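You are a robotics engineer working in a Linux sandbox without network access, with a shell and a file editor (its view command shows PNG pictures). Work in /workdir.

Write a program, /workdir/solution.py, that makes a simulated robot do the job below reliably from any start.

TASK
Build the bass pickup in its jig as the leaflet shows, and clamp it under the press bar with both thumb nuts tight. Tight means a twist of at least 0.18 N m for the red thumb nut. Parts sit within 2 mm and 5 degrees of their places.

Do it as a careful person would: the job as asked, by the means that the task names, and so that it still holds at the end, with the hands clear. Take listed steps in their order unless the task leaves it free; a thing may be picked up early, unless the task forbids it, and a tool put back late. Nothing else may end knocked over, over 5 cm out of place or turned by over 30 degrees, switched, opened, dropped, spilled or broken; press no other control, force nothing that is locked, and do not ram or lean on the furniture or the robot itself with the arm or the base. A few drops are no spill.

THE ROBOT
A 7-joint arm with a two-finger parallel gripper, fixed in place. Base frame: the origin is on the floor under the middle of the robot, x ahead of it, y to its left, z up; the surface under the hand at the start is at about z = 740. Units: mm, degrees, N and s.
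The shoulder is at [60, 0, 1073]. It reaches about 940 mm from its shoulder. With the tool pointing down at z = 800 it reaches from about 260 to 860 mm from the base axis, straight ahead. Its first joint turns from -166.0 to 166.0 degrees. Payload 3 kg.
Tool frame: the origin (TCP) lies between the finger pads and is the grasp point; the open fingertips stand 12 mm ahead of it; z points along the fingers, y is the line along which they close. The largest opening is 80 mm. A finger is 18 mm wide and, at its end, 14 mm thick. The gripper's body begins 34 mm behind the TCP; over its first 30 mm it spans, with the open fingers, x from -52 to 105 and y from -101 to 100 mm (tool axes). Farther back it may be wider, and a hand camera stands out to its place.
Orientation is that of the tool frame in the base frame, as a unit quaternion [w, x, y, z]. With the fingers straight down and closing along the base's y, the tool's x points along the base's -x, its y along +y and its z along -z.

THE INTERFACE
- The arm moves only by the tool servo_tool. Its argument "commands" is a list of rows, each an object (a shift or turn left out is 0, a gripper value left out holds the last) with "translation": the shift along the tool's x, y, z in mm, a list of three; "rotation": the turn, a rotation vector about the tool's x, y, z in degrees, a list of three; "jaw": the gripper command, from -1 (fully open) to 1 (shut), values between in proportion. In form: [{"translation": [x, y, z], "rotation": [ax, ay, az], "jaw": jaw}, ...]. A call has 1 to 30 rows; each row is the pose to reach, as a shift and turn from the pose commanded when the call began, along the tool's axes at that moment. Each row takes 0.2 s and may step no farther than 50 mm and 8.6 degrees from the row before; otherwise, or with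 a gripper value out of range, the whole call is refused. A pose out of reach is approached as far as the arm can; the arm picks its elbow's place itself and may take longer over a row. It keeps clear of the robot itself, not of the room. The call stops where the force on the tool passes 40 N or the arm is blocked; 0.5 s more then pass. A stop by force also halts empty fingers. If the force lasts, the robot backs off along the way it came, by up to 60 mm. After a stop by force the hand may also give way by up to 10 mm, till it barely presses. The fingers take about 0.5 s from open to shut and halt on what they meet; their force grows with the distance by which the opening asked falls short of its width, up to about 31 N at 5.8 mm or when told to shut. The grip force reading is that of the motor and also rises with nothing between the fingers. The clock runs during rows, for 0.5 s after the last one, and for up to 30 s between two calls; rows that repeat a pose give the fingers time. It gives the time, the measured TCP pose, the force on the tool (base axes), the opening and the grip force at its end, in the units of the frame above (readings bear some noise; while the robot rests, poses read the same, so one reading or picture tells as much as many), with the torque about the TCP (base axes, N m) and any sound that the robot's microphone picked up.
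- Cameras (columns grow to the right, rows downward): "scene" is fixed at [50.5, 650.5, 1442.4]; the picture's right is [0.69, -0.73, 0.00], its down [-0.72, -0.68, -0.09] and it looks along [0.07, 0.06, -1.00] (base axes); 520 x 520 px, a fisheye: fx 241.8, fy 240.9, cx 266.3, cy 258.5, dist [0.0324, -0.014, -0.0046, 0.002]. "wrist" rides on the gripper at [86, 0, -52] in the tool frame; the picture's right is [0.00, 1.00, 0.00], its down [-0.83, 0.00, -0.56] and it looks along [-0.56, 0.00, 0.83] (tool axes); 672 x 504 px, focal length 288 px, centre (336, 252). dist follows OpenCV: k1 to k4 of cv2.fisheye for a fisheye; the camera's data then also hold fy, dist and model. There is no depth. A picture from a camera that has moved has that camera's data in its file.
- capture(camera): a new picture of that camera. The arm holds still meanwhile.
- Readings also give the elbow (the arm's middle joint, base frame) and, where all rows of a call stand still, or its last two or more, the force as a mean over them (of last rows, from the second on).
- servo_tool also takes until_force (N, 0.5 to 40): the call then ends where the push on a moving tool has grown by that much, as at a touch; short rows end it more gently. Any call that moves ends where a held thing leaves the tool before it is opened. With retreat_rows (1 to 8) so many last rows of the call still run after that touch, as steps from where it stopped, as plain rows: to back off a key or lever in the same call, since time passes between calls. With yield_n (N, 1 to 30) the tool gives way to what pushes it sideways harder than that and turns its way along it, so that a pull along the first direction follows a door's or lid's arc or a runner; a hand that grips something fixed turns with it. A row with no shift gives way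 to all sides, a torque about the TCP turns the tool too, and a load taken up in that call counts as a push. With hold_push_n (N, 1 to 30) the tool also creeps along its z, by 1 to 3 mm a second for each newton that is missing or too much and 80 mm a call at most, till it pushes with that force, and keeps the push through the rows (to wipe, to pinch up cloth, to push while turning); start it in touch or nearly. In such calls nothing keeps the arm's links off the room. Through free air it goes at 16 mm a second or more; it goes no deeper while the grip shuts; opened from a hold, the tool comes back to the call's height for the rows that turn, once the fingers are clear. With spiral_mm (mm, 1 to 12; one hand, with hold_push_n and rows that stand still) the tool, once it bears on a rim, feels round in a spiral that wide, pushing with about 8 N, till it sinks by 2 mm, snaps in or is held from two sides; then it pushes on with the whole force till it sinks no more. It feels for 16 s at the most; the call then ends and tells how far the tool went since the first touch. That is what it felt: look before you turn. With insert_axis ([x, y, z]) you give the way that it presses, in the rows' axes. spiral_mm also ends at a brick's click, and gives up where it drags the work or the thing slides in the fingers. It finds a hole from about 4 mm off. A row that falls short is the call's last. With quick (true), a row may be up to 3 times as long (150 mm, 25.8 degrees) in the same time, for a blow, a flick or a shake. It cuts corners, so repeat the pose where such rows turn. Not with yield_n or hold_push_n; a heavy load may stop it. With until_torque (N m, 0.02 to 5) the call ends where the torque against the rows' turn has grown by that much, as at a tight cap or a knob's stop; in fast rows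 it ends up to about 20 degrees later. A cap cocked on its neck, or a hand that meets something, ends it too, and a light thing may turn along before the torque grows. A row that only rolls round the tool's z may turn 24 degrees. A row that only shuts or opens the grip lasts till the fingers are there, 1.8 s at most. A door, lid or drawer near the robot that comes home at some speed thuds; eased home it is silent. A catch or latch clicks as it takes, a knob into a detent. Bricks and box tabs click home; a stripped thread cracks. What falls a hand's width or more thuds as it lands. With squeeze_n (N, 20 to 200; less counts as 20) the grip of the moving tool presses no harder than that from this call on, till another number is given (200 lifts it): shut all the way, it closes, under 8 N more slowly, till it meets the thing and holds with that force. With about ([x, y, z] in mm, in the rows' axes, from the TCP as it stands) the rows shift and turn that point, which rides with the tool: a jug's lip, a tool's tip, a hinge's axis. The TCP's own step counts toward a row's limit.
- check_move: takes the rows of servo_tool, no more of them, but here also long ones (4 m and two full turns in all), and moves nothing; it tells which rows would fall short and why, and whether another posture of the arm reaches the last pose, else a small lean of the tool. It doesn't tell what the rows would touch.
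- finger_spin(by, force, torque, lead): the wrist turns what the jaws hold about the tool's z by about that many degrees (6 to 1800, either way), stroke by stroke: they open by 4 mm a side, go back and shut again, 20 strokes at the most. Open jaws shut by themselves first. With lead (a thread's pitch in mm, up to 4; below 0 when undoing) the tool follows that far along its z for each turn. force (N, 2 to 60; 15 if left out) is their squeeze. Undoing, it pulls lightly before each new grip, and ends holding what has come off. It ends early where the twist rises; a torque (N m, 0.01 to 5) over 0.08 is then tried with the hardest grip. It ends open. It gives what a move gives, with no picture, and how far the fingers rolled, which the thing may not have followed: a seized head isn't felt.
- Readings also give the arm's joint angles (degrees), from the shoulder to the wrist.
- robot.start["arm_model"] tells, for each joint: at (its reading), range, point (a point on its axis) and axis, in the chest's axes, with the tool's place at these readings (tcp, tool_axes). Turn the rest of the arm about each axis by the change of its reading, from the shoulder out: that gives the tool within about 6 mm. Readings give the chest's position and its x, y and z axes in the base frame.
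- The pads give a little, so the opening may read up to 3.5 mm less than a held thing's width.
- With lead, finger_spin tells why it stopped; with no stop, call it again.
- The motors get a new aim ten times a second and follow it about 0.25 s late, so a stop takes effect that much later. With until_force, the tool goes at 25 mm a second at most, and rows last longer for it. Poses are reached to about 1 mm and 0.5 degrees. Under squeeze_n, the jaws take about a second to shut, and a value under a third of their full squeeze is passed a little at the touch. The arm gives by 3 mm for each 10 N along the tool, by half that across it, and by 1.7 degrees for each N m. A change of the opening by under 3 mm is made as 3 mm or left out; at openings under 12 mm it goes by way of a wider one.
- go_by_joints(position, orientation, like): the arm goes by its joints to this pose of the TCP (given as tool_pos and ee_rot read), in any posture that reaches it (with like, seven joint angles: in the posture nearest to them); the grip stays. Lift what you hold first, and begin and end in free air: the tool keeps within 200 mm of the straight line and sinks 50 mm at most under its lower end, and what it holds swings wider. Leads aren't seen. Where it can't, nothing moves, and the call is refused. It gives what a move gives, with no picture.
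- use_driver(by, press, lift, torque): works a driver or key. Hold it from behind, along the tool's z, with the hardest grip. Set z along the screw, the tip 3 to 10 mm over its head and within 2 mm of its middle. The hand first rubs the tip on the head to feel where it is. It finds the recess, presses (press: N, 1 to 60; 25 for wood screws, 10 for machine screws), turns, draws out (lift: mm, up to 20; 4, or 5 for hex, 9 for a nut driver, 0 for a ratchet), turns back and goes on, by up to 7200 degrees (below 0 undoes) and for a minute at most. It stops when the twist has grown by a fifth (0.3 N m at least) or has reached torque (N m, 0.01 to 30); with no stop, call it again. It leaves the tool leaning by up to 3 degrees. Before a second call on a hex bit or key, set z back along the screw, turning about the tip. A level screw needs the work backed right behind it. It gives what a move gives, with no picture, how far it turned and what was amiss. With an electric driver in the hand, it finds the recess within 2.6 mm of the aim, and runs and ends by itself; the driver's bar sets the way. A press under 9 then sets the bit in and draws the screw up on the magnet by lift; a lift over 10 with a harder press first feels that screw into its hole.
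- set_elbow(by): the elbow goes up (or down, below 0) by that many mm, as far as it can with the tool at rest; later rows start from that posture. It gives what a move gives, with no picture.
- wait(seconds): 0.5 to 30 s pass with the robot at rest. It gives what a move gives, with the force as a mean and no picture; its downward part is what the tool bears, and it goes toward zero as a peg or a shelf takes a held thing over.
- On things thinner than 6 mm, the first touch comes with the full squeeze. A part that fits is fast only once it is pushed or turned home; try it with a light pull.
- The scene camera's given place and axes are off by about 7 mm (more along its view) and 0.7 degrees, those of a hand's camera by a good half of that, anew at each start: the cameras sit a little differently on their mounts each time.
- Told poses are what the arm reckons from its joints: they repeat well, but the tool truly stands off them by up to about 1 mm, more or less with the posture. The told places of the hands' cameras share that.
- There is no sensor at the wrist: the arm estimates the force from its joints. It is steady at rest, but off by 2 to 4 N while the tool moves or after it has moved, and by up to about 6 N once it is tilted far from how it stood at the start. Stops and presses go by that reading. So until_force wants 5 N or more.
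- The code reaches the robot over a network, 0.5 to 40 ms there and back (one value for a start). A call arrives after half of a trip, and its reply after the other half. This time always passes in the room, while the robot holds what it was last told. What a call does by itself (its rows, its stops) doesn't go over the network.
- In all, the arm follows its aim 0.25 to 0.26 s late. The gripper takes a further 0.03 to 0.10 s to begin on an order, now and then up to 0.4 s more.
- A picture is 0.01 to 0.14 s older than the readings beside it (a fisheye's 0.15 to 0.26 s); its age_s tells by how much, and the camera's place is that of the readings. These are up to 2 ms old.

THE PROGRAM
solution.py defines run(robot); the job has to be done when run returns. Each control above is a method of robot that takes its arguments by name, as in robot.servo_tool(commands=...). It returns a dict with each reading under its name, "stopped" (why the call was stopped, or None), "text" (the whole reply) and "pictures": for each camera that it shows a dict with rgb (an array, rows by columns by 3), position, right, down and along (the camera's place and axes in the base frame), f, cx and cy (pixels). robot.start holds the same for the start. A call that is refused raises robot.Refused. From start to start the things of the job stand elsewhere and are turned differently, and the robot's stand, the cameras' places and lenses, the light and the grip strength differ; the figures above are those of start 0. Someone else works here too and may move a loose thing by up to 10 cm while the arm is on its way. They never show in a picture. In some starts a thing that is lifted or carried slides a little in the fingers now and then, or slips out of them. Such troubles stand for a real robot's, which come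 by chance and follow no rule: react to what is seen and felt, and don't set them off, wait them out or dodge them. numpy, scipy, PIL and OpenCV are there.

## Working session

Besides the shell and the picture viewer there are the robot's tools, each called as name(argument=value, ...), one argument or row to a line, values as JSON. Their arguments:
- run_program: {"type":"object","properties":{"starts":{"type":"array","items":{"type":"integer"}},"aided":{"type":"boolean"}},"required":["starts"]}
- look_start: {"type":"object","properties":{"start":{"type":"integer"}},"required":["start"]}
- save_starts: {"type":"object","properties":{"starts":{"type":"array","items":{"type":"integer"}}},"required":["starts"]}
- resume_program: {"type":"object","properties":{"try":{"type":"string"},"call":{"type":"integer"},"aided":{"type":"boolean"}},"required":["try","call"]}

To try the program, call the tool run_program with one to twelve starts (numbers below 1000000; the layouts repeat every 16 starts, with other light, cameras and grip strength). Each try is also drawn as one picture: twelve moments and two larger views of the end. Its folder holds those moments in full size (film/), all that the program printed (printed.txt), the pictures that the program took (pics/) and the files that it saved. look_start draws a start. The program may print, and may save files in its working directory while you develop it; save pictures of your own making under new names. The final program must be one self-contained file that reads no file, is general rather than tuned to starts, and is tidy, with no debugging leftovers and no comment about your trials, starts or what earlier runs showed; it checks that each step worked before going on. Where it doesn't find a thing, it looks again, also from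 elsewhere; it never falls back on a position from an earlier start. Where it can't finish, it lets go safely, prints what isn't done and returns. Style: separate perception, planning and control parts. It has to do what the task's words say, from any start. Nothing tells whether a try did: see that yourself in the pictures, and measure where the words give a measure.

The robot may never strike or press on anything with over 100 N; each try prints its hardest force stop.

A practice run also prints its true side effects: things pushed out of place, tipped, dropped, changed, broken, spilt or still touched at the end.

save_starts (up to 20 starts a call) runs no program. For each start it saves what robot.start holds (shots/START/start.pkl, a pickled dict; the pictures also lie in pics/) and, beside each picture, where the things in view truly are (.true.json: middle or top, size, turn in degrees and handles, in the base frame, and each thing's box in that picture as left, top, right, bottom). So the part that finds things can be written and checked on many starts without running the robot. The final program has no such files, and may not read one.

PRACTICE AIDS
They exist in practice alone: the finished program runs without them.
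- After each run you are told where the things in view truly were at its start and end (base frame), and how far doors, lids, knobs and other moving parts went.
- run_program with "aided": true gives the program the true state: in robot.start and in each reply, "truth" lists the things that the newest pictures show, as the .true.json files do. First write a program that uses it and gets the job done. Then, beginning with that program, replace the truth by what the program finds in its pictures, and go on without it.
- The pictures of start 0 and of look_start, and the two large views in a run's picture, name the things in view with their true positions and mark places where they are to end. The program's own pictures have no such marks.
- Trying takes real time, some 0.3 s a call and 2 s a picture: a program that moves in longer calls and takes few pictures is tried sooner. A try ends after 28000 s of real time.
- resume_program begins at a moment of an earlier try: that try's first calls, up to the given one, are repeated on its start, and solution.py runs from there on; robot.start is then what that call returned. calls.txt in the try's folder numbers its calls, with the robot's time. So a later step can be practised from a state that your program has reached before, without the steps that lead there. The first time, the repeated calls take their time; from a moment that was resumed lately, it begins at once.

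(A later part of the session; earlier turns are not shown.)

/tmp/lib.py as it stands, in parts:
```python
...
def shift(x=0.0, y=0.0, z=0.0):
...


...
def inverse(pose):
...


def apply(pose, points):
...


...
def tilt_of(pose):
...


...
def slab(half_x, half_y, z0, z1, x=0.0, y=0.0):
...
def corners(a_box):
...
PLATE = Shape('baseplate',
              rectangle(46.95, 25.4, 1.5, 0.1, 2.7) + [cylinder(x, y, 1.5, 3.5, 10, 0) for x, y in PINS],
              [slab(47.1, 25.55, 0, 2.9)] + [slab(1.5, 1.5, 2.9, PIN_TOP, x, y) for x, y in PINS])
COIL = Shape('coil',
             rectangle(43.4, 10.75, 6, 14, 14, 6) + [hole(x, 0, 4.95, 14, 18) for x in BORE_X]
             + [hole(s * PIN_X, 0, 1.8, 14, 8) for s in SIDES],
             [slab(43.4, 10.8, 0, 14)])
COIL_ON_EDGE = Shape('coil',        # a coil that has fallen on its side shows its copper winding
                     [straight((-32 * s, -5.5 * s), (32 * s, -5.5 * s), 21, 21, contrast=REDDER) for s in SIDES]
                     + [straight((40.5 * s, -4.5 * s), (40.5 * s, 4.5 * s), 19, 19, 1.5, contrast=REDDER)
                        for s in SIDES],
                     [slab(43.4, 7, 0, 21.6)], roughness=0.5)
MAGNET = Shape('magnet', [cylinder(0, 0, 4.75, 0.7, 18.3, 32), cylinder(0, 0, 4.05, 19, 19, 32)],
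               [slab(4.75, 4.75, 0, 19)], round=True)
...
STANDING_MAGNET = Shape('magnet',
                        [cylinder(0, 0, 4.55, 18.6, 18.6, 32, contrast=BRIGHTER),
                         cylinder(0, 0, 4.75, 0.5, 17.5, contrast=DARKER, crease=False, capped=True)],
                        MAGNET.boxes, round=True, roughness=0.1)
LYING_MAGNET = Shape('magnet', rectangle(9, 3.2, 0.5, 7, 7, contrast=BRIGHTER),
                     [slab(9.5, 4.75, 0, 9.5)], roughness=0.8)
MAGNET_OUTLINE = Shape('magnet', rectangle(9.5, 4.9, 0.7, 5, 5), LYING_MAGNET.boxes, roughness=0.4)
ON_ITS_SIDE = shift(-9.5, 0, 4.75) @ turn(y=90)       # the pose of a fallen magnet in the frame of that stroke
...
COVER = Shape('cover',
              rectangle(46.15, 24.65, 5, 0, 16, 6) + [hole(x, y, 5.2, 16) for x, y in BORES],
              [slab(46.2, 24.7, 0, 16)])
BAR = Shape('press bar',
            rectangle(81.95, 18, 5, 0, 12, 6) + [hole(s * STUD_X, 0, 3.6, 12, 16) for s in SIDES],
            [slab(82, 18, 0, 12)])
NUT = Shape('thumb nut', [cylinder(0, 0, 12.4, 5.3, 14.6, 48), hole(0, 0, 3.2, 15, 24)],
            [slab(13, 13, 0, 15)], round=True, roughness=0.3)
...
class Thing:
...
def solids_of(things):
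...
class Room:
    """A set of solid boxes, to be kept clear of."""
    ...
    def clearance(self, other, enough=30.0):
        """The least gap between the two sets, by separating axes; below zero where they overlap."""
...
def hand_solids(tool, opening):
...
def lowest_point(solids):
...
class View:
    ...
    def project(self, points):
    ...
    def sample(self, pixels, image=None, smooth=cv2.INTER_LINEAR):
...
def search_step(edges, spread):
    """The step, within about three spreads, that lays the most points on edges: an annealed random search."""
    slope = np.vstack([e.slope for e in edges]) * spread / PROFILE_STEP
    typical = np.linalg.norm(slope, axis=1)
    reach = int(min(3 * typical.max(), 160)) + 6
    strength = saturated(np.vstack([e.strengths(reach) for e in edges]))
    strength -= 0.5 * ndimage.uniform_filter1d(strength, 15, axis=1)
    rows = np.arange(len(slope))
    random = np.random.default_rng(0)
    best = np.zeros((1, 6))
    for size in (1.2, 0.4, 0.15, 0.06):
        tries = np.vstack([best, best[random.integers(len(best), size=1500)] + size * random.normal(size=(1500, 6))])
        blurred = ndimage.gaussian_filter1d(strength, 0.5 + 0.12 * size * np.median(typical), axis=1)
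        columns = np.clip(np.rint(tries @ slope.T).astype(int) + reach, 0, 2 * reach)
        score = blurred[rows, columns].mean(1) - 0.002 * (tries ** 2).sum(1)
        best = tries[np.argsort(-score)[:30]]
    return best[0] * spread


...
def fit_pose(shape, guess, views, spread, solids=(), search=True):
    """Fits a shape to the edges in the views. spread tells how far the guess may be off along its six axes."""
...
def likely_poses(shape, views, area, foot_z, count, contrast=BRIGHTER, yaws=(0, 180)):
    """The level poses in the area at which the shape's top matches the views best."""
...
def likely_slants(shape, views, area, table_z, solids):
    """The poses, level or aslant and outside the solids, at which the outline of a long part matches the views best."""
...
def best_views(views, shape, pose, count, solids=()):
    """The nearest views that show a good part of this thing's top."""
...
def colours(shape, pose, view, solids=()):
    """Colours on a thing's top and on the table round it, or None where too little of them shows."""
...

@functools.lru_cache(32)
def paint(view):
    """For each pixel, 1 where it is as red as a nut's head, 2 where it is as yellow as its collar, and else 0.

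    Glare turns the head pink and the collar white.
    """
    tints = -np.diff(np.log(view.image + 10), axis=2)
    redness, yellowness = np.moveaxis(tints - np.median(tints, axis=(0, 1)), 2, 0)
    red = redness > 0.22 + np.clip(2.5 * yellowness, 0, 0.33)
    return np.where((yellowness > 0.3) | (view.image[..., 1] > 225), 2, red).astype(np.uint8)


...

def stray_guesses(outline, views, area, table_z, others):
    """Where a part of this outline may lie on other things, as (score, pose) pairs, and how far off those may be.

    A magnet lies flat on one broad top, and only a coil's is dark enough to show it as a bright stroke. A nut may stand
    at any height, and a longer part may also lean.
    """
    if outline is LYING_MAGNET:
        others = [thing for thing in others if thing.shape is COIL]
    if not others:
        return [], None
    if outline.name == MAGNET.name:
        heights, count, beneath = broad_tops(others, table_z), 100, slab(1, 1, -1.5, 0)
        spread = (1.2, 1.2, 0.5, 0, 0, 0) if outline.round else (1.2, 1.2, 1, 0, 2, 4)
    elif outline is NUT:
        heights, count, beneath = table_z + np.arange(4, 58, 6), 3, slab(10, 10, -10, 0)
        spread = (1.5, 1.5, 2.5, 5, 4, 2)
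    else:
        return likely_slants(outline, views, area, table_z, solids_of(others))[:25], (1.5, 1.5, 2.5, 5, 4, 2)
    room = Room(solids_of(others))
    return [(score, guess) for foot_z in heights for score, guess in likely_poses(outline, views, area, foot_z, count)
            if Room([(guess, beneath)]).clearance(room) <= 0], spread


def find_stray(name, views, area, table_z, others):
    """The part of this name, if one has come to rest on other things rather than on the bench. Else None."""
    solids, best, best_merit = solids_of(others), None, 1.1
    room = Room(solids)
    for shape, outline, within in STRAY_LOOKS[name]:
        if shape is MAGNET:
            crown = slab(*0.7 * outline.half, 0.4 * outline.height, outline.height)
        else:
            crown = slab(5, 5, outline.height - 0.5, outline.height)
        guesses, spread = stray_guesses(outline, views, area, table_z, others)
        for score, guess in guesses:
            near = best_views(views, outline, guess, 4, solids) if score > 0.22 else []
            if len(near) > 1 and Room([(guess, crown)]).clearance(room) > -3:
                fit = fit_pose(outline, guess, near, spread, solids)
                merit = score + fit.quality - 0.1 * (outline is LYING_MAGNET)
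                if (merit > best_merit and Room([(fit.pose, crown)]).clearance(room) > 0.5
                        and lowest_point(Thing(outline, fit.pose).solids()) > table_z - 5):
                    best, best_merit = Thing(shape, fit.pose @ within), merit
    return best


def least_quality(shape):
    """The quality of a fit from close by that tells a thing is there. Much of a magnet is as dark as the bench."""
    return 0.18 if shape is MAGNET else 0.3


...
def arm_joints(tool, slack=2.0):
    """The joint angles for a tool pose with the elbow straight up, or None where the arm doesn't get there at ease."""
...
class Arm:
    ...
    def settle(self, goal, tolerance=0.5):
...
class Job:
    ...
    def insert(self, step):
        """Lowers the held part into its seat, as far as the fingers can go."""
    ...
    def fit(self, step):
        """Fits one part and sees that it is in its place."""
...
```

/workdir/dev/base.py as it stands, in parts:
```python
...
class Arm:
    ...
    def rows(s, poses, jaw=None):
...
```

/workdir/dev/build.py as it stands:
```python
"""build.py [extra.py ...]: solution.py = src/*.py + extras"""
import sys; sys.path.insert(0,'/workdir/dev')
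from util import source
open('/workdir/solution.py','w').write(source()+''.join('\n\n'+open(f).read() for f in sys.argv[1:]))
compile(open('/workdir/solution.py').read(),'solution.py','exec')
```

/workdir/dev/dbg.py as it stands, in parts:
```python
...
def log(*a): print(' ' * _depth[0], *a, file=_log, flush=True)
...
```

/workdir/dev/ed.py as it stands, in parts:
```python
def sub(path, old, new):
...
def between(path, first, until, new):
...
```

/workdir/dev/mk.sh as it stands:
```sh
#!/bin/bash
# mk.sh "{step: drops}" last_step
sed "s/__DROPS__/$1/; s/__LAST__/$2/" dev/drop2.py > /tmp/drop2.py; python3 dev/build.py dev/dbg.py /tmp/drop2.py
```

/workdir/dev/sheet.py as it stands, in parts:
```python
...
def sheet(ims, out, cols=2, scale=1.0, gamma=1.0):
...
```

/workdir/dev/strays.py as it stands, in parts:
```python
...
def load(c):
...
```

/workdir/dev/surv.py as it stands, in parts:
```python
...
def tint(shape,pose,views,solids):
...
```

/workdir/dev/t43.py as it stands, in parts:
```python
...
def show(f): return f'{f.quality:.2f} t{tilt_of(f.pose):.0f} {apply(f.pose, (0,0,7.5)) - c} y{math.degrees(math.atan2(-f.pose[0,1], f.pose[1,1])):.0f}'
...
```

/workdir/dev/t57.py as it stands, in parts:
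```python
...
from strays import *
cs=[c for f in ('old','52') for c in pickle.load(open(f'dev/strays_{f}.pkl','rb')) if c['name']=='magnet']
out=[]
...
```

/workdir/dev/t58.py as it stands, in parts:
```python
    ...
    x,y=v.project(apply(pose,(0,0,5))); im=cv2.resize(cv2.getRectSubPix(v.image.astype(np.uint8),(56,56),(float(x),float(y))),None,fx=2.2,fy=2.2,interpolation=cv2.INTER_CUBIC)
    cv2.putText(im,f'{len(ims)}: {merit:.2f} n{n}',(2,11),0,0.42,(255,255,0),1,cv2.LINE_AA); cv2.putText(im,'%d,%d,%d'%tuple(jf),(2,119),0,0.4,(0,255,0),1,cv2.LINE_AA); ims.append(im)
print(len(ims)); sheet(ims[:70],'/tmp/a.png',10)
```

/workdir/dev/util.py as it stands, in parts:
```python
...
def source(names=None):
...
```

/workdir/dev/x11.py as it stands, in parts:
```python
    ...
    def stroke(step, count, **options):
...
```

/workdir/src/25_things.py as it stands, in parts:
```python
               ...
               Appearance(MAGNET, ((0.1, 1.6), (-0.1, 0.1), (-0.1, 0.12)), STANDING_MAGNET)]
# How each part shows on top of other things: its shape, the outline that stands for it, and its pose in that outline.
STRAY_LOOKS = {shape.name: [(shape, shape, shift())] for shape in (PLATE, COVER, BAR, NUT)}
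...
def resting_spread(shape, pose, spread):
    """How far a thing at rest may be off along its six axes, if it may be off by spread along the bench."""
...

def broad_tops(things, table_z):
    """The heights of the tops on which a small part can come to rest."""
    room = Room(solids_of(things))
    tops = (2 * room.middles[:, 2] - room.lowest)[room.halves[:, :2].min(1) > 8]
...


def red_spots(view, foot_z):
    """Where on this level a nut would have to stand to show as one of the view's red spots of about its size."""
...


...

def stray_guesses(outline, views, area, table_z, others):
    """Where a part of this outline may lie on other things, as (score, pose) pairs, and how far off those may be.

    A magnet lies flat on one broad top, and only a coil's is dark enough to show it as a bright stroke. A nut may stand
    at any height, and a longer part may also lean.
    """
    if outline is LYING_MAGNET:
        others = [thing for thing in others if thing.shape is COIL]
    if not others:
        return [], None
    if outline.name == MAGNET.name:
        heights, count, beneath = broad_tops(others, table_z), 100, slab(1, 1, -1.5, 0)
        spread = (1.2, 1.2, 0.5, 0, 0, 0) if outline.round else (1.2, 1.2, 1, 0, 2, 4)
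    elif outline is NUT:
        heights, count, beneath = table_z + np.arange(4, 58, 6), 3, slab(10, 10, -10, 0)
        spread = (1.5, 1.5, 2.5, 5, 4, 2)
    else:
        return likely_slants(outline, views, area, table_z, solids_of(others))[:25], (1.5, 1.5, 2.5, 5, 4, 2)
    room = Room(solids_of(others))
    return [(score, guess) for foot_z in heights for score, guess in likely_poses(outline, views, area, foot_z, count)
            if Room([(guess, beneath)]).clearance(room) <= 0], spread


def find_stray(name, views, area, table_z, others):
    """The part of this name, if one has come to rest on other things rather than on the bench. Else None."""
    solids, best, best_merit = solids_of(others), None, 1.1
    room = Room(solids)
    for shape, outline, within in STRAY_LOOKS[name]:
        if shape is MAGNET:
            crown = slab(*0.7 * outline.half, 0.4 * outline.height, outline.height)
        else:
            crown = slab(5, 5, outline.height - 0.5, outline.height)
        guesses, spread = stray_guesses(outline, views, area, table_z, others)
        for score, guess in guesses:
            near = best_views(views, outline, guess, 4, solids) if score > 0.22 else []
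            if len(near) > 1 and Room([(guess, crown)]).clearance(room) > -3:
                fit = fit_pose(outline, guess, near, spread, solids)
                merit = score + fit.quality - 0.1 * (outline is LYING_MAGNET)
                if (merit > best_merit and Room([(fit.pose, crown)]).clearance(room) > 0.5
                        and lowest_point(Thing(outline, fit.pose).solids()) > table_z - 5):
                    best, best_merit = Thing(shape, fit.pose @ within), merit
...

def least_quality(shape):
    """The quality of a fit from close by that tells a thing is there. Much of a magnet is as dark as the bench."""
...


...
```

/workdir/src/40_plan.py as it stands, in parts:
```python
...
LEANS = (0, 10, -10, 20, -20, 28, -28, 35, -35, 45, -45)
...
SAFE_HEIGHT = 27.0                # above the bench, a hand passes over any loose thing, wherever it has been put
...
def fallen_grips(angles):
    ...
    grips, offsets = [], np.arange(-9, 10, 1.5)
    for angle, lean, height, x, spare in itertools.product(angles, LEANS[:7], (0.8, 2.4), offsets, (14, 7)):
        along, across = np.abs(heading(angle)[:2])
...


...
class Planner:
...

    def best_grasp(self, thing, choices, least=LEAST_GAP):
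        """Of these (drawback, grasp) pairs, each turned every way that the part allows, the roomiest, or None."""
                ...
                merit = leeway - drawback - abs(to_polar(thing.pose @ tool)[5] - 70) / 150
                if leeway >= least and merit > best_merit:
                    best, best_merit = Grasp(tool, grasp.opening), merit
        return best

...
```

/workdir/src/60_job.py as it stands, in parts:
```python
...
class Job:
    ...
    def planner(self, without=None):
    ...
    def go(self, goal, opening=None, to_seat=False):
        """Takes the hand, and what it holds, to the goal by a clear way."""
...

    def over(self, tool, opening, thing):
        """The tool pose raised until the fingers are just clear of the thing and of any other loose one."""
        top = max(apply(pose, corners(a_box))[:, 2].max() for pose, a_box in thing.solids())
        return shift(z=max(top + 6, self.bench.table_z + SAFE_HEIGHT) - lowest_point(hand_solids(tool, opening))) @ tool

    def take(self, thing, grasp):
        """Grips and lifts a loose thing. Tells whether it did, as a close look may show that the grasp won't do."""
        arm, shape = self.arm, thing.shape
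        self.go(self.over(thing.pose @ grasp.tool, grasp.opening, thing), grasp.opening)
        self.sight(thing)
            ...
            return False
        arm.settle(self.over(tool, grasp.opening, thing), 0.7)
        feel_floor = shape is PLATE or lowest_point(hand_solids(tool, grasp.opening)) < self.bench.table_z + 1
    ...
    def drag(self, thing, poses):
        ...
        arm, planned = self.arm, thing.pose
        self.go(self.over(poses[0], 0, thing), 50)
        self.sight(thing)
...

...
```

View /tmp/a.png

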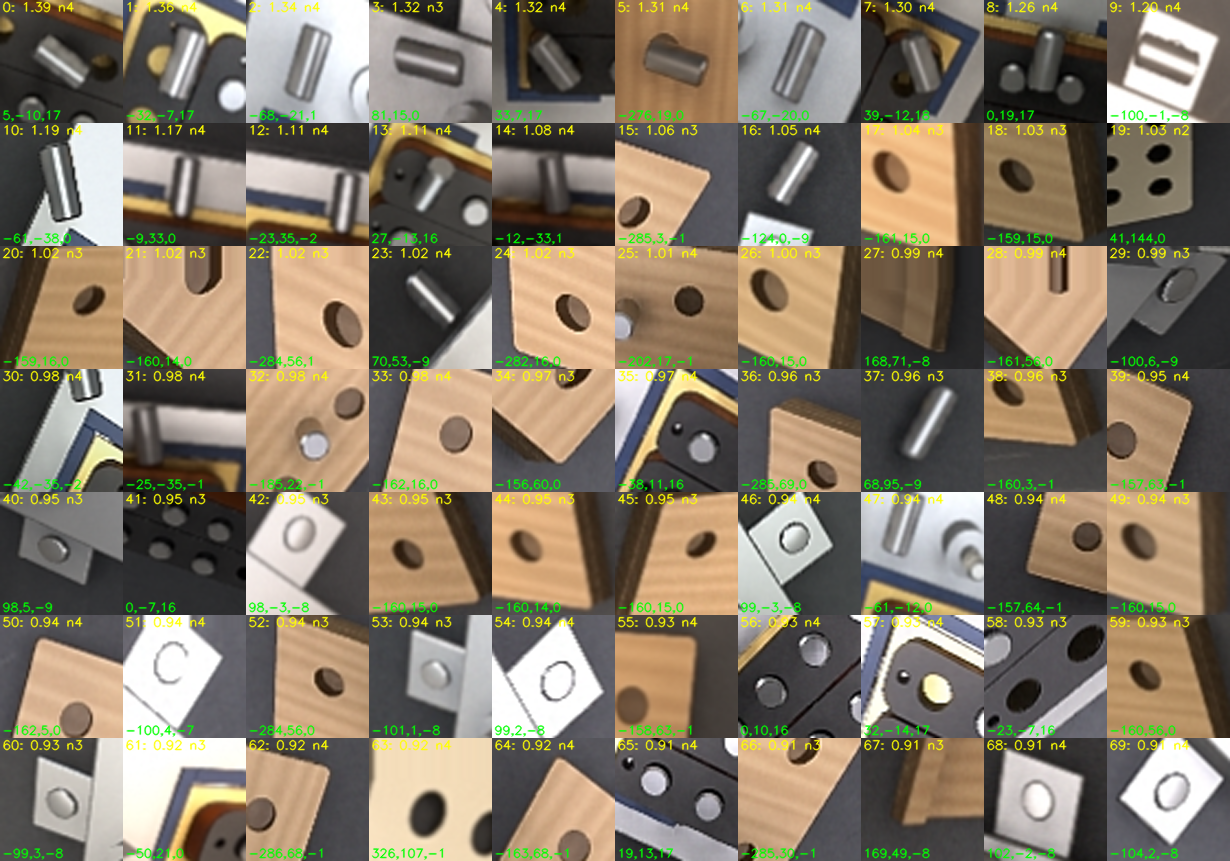

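```bash
cd /workdir; cat > /tmp/e.py <<'EOF'
import sys; sys.path.insert(0,'/workdir/dev')
from ed import *
between('src/25_things.py','def has_tint(','def resting_spread(','''def tint_of(shape, pose, views, solids):
    """How much brighter, redder and yellower a thing's top is than its surroundings; NaN where it doesn't show."""
    samples = [found for found in (colours(shape, pose, view, solids) for view in views) if found]
    if not samples:
        return np.full(3, np.nan)
    red, green, blue = np.median([np.log(np.median(top, 0) + 10) - np.log(np.median(ring, 0) + 10)
                                  for top, ring in samples], axis=0)
    return np.array([(red + green + blue) / 3, red - green, green - blue])


def has_tint(shape, tint, pose, views, solids):
    return all(low < value < high for value, (low, high) in zip(tint_of(shape, pose, views, solids), tint))


''')
EOF
python3 /tmp/e.py; cat > dev/t59.py <<'EOF'
import sys; sys.path.insert(0,'dev')
from strays import *
np.set_printoptions(precision=2,suppress=True)
cs,a=pickle.load(open('/tmp/cand_0.pkl','rb')); out=a+pickle.load(open('/tmp/cand_1.pkl','rb'))[1]
out=[o for o in out if o[1]>0.88]; out.sort(key=lambda o:-o[1]); seen=[]; rows=[]
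def body(pose,views):
    pts=apply(pose,[(x,y,5) for x in np.linspace(-7,7,8) for y in np.linspace(-3.5,3.5,8)]); r=[]
    for v in views:
        t=np.log(v.sample(v.project(pts))+10); ref=np.median(-np.diff(np.log(v.image+10),axis=2),axis=(0,1))
        g=t.mean(1).reshape(8,8); r.append([*(np.median(-np.diff(t,axis=1),0)-ref), g.mean(0).std(), (g-g.mean(0)).std()])
    return np.mean(r,0)
for i,merit,s,pose,n,jf in out:
    key=(cs[i]['run'],tuple(np.round(jf[:2]/14)))
    if key in seen: continue
    seen.append(key); shape,views,area,tz,others=load(cs[i]); so=solids_of(others); near=best_views(views,MAGNET_OUTLINE,pose,4,so)
    if len(seen)<=70: rows.append(f'{len(seen)-1:2d} {merit:.2f} {tint_of(MAGNET_OUTLINE,pose,near,so)} {body(pose,near)}')
for a,b in zip(rows[:35],rows[35:]): print(f'{a:62s}{b}')
EOF
OMP_NUM_THREADS=1 python3 dev/t59.py
```

```text
 0 1.39 [nan nan nan] [0.   0.02 0.22 0.08]                   35 0.97 [-0.89  0.01 -0.05] [0.02 0.   0.12 0.3 ]
 1 1.36 [ 0.17 -0.   -0.01] [0.01 0.02 0.21 0.03]             36 0.96 [0.62 0.18 0.28] [0.19 0.28 0.09 0.04]
 2 1.34 [0.52 0.17 0.28] [0.01 0.02 0.19 0.07]                37 0.96 [0.52 0.03 0.04] [0.01 0.02 0.26 0.08]
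 3 1.32 [0.59 0.04 0.02] [0.   0.   0.38 0.1 ]                38 0.96 [0.74 0.18 0.29] [0.19 0.29 0.03 0.01]
 4 1.32 [ 0.12 -0.06 -0.05] [0.02 0.03 0.22 0.1 ]             39 0.95 [0.73 0.19 0.29] [0.19 0.31 0.01 0.04]
 5 1.31 [nan nan nan] [0.02 0.03 0.15 0.11]                   40 0.95 [0.62 0.03 0.06] [0.01 0.03 0.07 0.17]
 6 1.31 [nan nan nan] [0.01 0.02 0.17 0.05]                   41 0.95 [nan nan nan] [0.02 0.01 0.08 0.13]
 7 1.30 [ 0.21 -0.08  0.03] [0.01 0.02 0.25 0.06]             42 0.95 [ 0.94 -0.    0.02] [-0.    0.01  0.06  0.1 ]
 8 1.26 [ 0.13  0.02 -0.12] [0.01 0.02 0.28 0.05]             43 0.95 [0.88 0.19 0.3 ] [0.18 0.28 0.09 0.37]
 9 1.20 [0.28 0.   0.02] [-0.01 -0.    0.4   0.06]            44 0.95 [0.81 0.19 0.29] [0.18 0.29 0.07 0.33]
10 1.19 [0.36 0.04 0.01] [0.01 0.01 0.25 0.16]                45 0.95 [0.93 0.15 0.28] [0.18 0.29 0.11 0.44]
11 1.17 [0.44 0.02 0.02] [0.01 0.01 0.28 0.1 ]                46 0.94 [0.83 0.02 0.02] [0.01 0.02 0.1  0.29]
12 1.11 [ 1.26 -0.01  0.02] [-0.    0.01  0.02  0.05]         47 0.94 [nan nan nan] [-0.01  0.    0.05  0.06]
13 1.11 [-0.67 -0.01  0.01] [-0.    0.01  0.25  0.17]         48 0.94 [0.69 0.18 0.3 ] [0.19 0.31 0.01 0.05]
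14 1.08 [0.31 0.03 0.03] [0.02 0.03 0.17 0.19]                49 0.94 [0.92 0.13 0.24] [0.18 0.28 0.08 0.41]
15 1.06 [0.63 0.18 0.29] [0.17 0.28 0.03 0.02]                50 0.94 [0.61 0.17 0.28] [0.18 0.26 0.03 0.02]
16 1.05 [0.67 0.01 0.03] [0.   0.01 0.39 0.1 ]                51 0.94 [0.87 0.   0.05] [0.   0.03 0.05 0.26]
17 1.04 [0.8  0.15 0.26] [0.16 0.27 0.07 0.35]                52 0.94 [0.61 0.2  0.28] [0.18 0.27 0.08 0.59]
18 1.03 [0.88 0.19 0.29] [0.19 0.3  0.09 0.42]                53 0.94 [0.87 0.   0.04] [0.   0.02 0.03 0.08]
19 1.03 [0.15 0.12 0.26] [0.07 0.18 0.24 0.98]                54 0.94 [0.78 0.01 0.06] [0.   0.02 0.06 0.22]
20 1.02 [0.91 0.18 0.32] [0.19 0.29 0.07 0.4 ]                55 0.93 [0.56 0.19 0.29] [0.19 0.29 0.01 0.04]
21 1.02 [ 1.24  0.   -0.02] [0.19 0.26 0.13 0.55]             56 0.93 [-0.99 -0.02 -0.01] [0.01 0.01 0.1  0.16]
22 1.02 [ 0.04 -0.01 -0.  ] [0.18 0.26 0.05 0.25]             57 0.93 [-0.87  0.   -0.02] [0.02 0.02 0.19 0.37]
23 1.02 [0.34 0.02 0.  ] [0.   0.   0.41 0.07]                58 0.93 [-0.81  0.01 -0.02] [0.02 0.   0.06 0.1 ]
24 1.02 [0.63 0.2  0.3 ] [0.19 0.28 0.11 0.63]                59 0.93 [0.93 0.19 0.31] [0.19 0.3  0.09 0.42]
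25 1.01 [nan nan nan] [0.19 0.29 0.07 0.48]                   60 0.93 [0.84 0.01 0.02] [0.   0.02 0.05 0.2 ]
26 1.00 [1.03 0.08 0.14] [0.18 0.28 0.08 0.42]                61 0.92 [nan nan nan] [-0.06 -0.12  0.25  0.16]
27 0.99 [0.69 0.18 0.3 ] [0.2  0.3  0.13 0.04]                62 0.92 [0.66 0.19 0.28] [0.18 0.28 0.04 0.03]
28 0.99 [0.89 0.15 0.24] [0.19 0.27 0.11 0.44]                63 0.92 [0.77 0.06 0.18] [0.06 0.16 0.25 0.76]
29 0.99 [0.67 0.04 0.07] [0.02 0.04 0.06 0.18]                64 0.92 [0.66 0.19 0.28] [0.18 0.28 0.03 0.02]
30 0.98 [1.   0.01 0.03] [0.01 0.02 0.03 0.04]                65 0.91 [-0.66 -0.    0.13] [0.02 0.01 0.11 0.18]
31 0.98 [0.99 0.   0.02] [0.01 0.02 0.05 0.07]                66 0.91 [0.63 0.19 0.31] [0.19 0.28 0.03 0.02]
32 0.98 [nan nan nan] [0.18 0.26 0.08 0.26]                   67 0.91 [0.63 0.18 0.32] [0.19 0.3  0.03 0.04]
33 0.98 [0.66 0.17 0.28] [0.18 0.26 0.09 0.37]                68 0.91 [ 0.96 -0.01  0.03] [-0.    0.01  0.09  0.12]
34 0.97 [0.62 0.19 0.27] [0.18 0.27 0.   0.03]                69 0.91 [ 0.77 -0.    0.06] [-0.    0.04  0.04  0.21]
```

```bash
cd /workdir; cat > /tmp/e.py <<'EOF'
import sys; sys.path.insert(0,'/workdir/dev')
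from ed import *
between('src/25_things.py','def tint_of(','def resting_spread(','''def has_tint(shape, tint, pose, views, solids):
    """Whether the top of a thing at this pose has that tint."""
    samples = [found for found in (colours(shape, pose, view, solids) for view in views) if found]
    if not samples:
        return False
    red, green, blue = np.median([np.log(np.median(top, 0) + 10) - np.log(np.median(ring, 0) + 10)
                                  for top, ring in samples], axis=0)
    seen = (red + green + blue) / 3, red - green, green - blue
    return all(low < value < high for value, (low, high) in zip(seen, tint))


''')
sub('src/25_things.py','''@functools.lru_cache(32)
def paint(view):''','''@functools.lru_cache(32)
def hues(view):
    """For each pixel, how much redder and how much yellower it is than most of the picture."""
    tints = -np.diff(np.log(view.image + 10), axis=2)
    return tints - np.median(tints, axis=(0, 1))


@functools.lru_cache(32)
def paint(view):''')
sub('src/25_things.py','''    tints = -np.diff(np.log(view.image + 10), axis=2)
    redness, yellowness = np.moveaxis(tints - np.median(tints, axis=(0, 1)), 2, 0)
''','''    redness, yellowness = np.moveaxis(hues(view), 2, 0)
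''')
sub('src/25_things.py','''def stray_guesses(''','''def rod_likeness(pose, view):
    """How clearly a view shows a steel rod lying at this pose: grey, shaded across its width and even along it."""
    grid = np.stack(np.meshgrid(np.linspace(-7, 7, 8), np.linspace(-3.5, 3.5, 8), [5]), -1)[:, :, 0]
    pixels = view.project(apply(pose, grid))
    tones = np.log(view.sample(pixels) + 10).mean(2)
    across, hue = tones.mean(1, keepdims=True), np.median(view.sample(pixels, hues(view)), axis=(0, 1))
    return across.std() - (tones - across).std() / 2 - np.linalg.norm(hue)


def stray_guesses(''')
sub('src/25_things.py','(1.2, 1.2, 1, 0, 2, 4)','(1.2, 1.2, 1, 0, 5, 4)')
sub('src/25_things.py','''                merit = score + fit.quality - 0.1 * (outline is LYING_MAGNET)
''','''                merit = score + fit.quality
                if outline in (LYING_MAGNET, MAGNET_OUTLINE):
                    merit += np.mean([rod_likeness(fit.pose, view) for view in near])
''')
EOF
python3 /tmp/e.py; cat > dev/t60.py <<'EOF'
"""find_stray on all magnet cases -> crops"""
import sys; sys.path.insert(0,'dev')
from strays import *
import lib,inspect
src=source(); a=src.index('def find_stray('); b=src.index('def least_quality'); exec(src[a:b].replace('None, 1.1','None, 0.95').replace('    return best\n','    return best, best_merit\n'),lib.__dict__)
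cs=[c for f in ('old','52') for c in pickle.load(open(f'dev/strays_{f}.pkl','rb')) if c['name']=='magnet']
out=[]
for i in range(int(sys.argv[1]),len(cs),2):
    shape,views,area,tz,others=load(cs[i]); th,merit=lib.find_stray('magnet',views,area,tz,others)
    if th:
        c=apply(th.pose,(0,0,9.5)); v=min(views,key=lambda v:np.linalg.norm(v.project(c)-(336,200))); x,y=v.project(c)
        im=cv2.resize(cv2.getRectSubPix(v.image.astype(np.uint8),(56,56),(float(x),float(y))),None,fx=2.2,fy=2.2,interpolation=cv2.INTER_CUBIC)
        cv2.putText(im,f'{i}: {merit:.2f} t{tilt_of(th.pose):.0f}',(2,11),0,0.42,(255,255,0),1,cv2.LINE_AA); cv2.putText(im,'%d,%d,%d'%tuple(apply(inverse(others[0].pose),c)),(2,119),0,0.4,(0,255,0),1,cv2.LINE_AA); out.append((merit,im))
        pickle.dump(out,open(f'/tmp/m_{sys.argv[1]}.pkl','wb'))
print('done',len(cs))
EOF
export OMP_NUM_THREADS=1; (timeout 570 python3 dev/t60.py 0 > /tmp/a0.txt 2>&1 & timeout 570 python3 dev/t60.py 1 > /tmp/a1.txt 2>&1; wait); cat /tmp/a0.txt /tmp/a1.txt; python3 -c "
import sys,pickle; sys.path.insert(0,'dev')
from sheet import sheet
o=sorted(pickle.load(open('/tmp/m_0.pkl','rb'))+pickle.load(open('/tmp/m_1.pkl','rb')),key=lambda x:-x[0]); sheet([i for _,i in o],'/tmp/a.png',10)"
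```

```text
done 71
done 71
```

View /tmp/a.png

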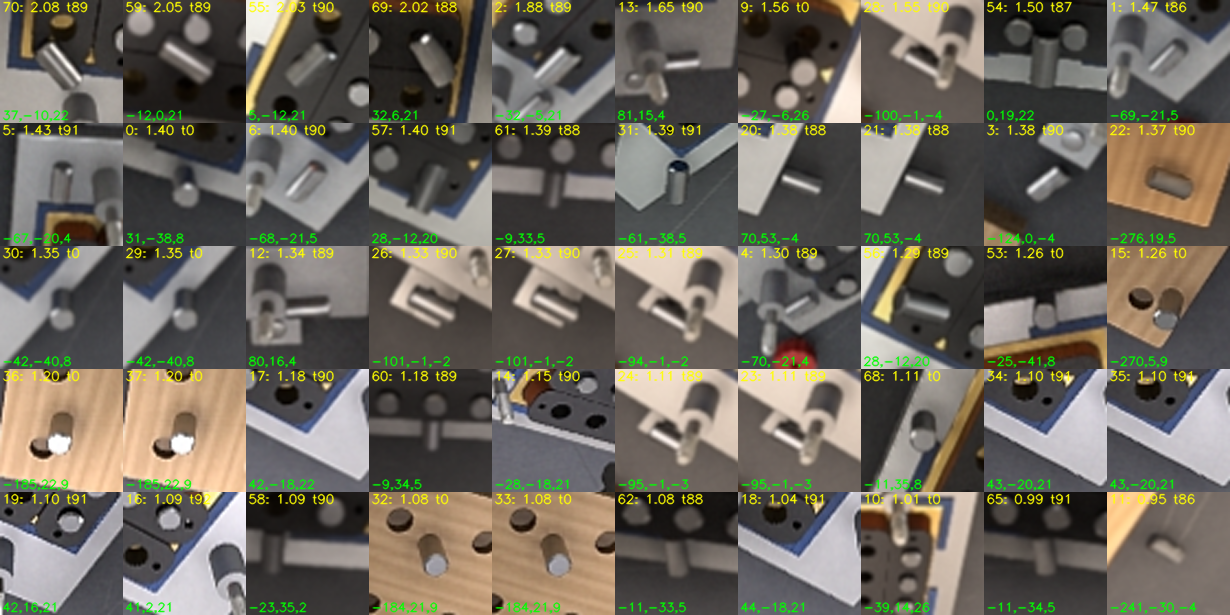

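```bash
cd /workdir; cat > /tmp/e.py <<'EOF'
import sys; sys.path.insert(0,'/workdir/dev')
from ed import *
between('src/25_things.py','# How each part shows on top of other things','STOCK = ','''# How each part shows on top of other things: its shape, the outline that stands for it, its pose in that outline, and
# the least merit of a true find.
STRAY_LOOKS = ([(shape, shape, shift(), 1.1) for shape in (PLATE, COIL, COIL_ON_EDGE, COVER, BAR, NUT)]
               + [(MAGNET, LYING_MAGNET, ON_ITS_SIDE, 1.28), (MAGNET, MAGNET_OUTLINE, ON_ITS_SIDE, 1.06),
                  (MAGNET, STANDING_MAGNET, shift(), 1.06)])
''')
between('src/25_things.py','def broad_tops(','def red_spots(','''def broad_solids(things):
    """The solids on which a small part can come to rest."""
    return [(pose, (low, high)) for pose, (low, high) in solids_of(things) if min(high[:2] - low[:2]) > 16]


def broad_tops(things, table_z):
    """The heights of their tops."""
    room = Room(broad_solids(things))
    tops = 2 * room.middles[:, 2] - room.lowest
    return np.unique(np.round(tops[tops < table_z + 55]))


''')
between('src/25_things.py','def stray_guesses(','def least_quality(','''def stray_guesses(outline, views, area, table_z, others):
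    """Where a part of this outline may lie on other things, as (score, pose) pairs, and how far off those may be.

    A magnet lies flat on one broad top, and only a coil's is dark enough to show it as a bright stroke. A nut may stand
    at any height, and a longer part may also lean.
    """
    bearers = [thing for thing in others if outline is not LYING_MAGNET or thing.shape is COIL]
    if not bearers:
        return [], None
    if outline.name == MAGNET.name:
        heights, count, beneath = broad_tops(bearers, table_z), 100, slab(1, 1, -1.5, 0)
        spread = (1.2, 1.2, 0.5, 0, 0, 0) if outline.round else (1.2, 1.2, 1, 0, 5, 4)
    elif outline is NUT:
        heights, count, beneath = table_z + np.arange(4, 58, 6), 3, slab(10, 10, -10, 0)
        spread = (1.5, 1.5, 2.5, 5, 4, 2)
    else:
        return likely_slants(outline, views, area, table_z, solids_of(others))[:25], (1.5, 1.5, 2.5, 5, 4, 2)
    room = Room(solids_of(bearers) if outline is NUT else broad_solids(bearers))
    return [(score, guess) for foot_z in heights for score, guess in likely_poses(outline, views, area, foot_z, count)
            if Room([(guess, beneath)]).clearance(room) <= 0], spread


def find_stray(name, views, area, table_z, others):
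    """The part of this name, if one has come to rest on other things rather than on the bench. Else None."""
    solids, best, best_margin = solids_of(others), None, 0.0
    room = Room(solids)
    for shape, outline, within, least in (look for look in STRAY_LOOKS if look[0].name == name):
        if shape is MAGNET:
            crown = slab(*0.7 * outline.half, 0.4 * outline.height, outline.height)
        else:
            crown = slab(5, 5, outline.height - 0.5, outline.height)
        guesses, spread = stray_guesses(outline, views, area, table_z, others)
        for score, guess in guesses:
            near = best_views(views, outline, guess, 4, solids) if score > 0.22 else []
            if len(near) > 1 and Room([(guess, crown)]).clearance(room) > -3:
                fit = fit_pose(outline, guess, near, spread, solids)
                merit = score + fit.quality
                if within is ON_ITS_SIDE:
                    merit += np.mean([rod_likeness(fit.pose, view) for view in near])
                if (merit - least > best_margin and Room([(fit.pose, crown)]).clearance(room) > 0.5
                        and lowest_point(Thing(outline, fit.pose).solids()) > table_z - 5):
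                    best, best_margin = Thing(shape, fit.pose @ within), merit - least
    return best


''')
sub('src/40_plan.py','itertools.product(angles, LEANS[:7], (0.8, 2.4), offsets, (14, 7))','itertools.product(angles, LEANS[:7], (0.8, 2.4, 3), offsets, (14, 7))')
sub('src/40_plan.py','''    def best_grasp(self''','''    def over(self, tool, opening, thing):
        """The tool pose raised until the fingers are just clear of the thing and of any other loose one."""
        top = max(apply(pose, corners(a_box))[:, 2].max() for pose, a_box in thing.solids())
        return shift(z=max(top + 6, self.table_z + SAFE_HEIGHT) - lowest_point(hand_solids(tool, opening))) @ tool

    def best_grasp(self''')
sub('src/40_plan.py','''                if leeway >= least and merit > best_merit:
''','''                if (leeway >= least and merit > best_merit
                        and arm_joints(self.over(thing.pose @ tool, grasp.opening, thing)) is not None):
''')
between('src/60_job.py','    def over(self','    def take(self','')
sub('src/60_job.py','''        arm, shape = self.arm, thing.shape
        self.go(self.over(thing.pose @ grasp.tool, grasp.opening, thing), grasp.opening)''','''        arm, shape, over = self.arm, thing.shape, self.planner().over
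        self.go(over(thing.pose @ grasp.tool, grasp.opening, thing), grasp.opening)''')
sub('src/60_job.py','arm.settle(self.over(tool, grasp.opening, thing), 0.7)','arm.settle(over(tool, grasp.opening, thing), 0.7)')
sub('src/60_job.py','self.go(self.over(poses[0], 0, thing), 50)','self.go(self.planner().over(poses[0], 0, thing), 50)')
EOF
python3 /tmp/e.py; grep -n "self.over\|\.over" src/*.py; sed -i "s/src\[a:b\].replace('None, 1.1','None, 0.95').replace('    return best\\\\n','    return best, best_merit\\\\n')/src[a:b].replace('None, 0.0','None, -0.1').replace('    return best\\\\n','    return best, best_margin\\\\n')/" dev/t60.py; grep -c best_margin dev/t60.py
export OMP_NUM_THREADS=1; (timeout 570 python3 dev/t60.py 0 > /tmp/a0.txt 2>&1 & timeout 570 python3 dev/t60.py 1 > /tmp/a1.txt 2>&1; wait); cat /tmp/a0.txt /tmp/a1.txt; python3 -c "
import sys,pickle; sys.path.insert(0,'dev')
from sheet import sheet
o=sorted(pickle.load(open('/tmp/m_0.pkl','rb'))+pickle.load(open('/tmp/m_1.pkl','rb')),key=lambda x:-x[0]); sheet([i for _,i in o][10:],'/tmp/a.png',10)"
```

```text
src/40_plan.py:203:                        and arm_joints(self.over(thing.pose @ tool, grasp.opening, thing)) is not None):
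src/60_job.py:160:        arm, shape, over = self.arm, thing.shape, self.planner().over
src/60_job.py:218:        self.go(self.planner().over(poses[0], 0, thing), 50)
1
done 71
done 71
```

View /tmp/a.png

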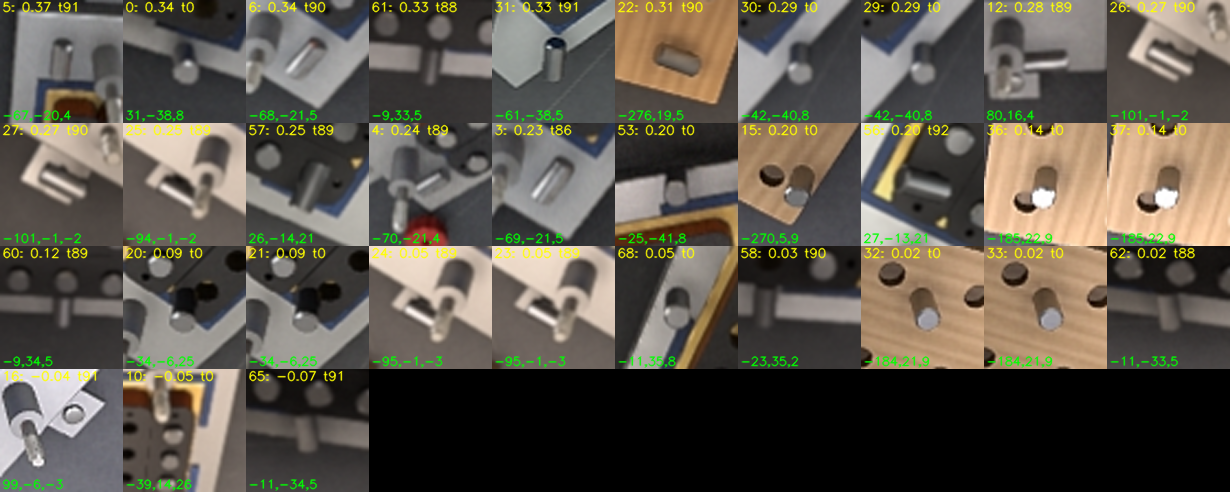

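```bash
cd /workdir; dev/mk.sh "{0:1,2:1,3:1,5:1,7:1,9:1,10:1,11:2,12:1}" 12
```

```text
(no output)
```

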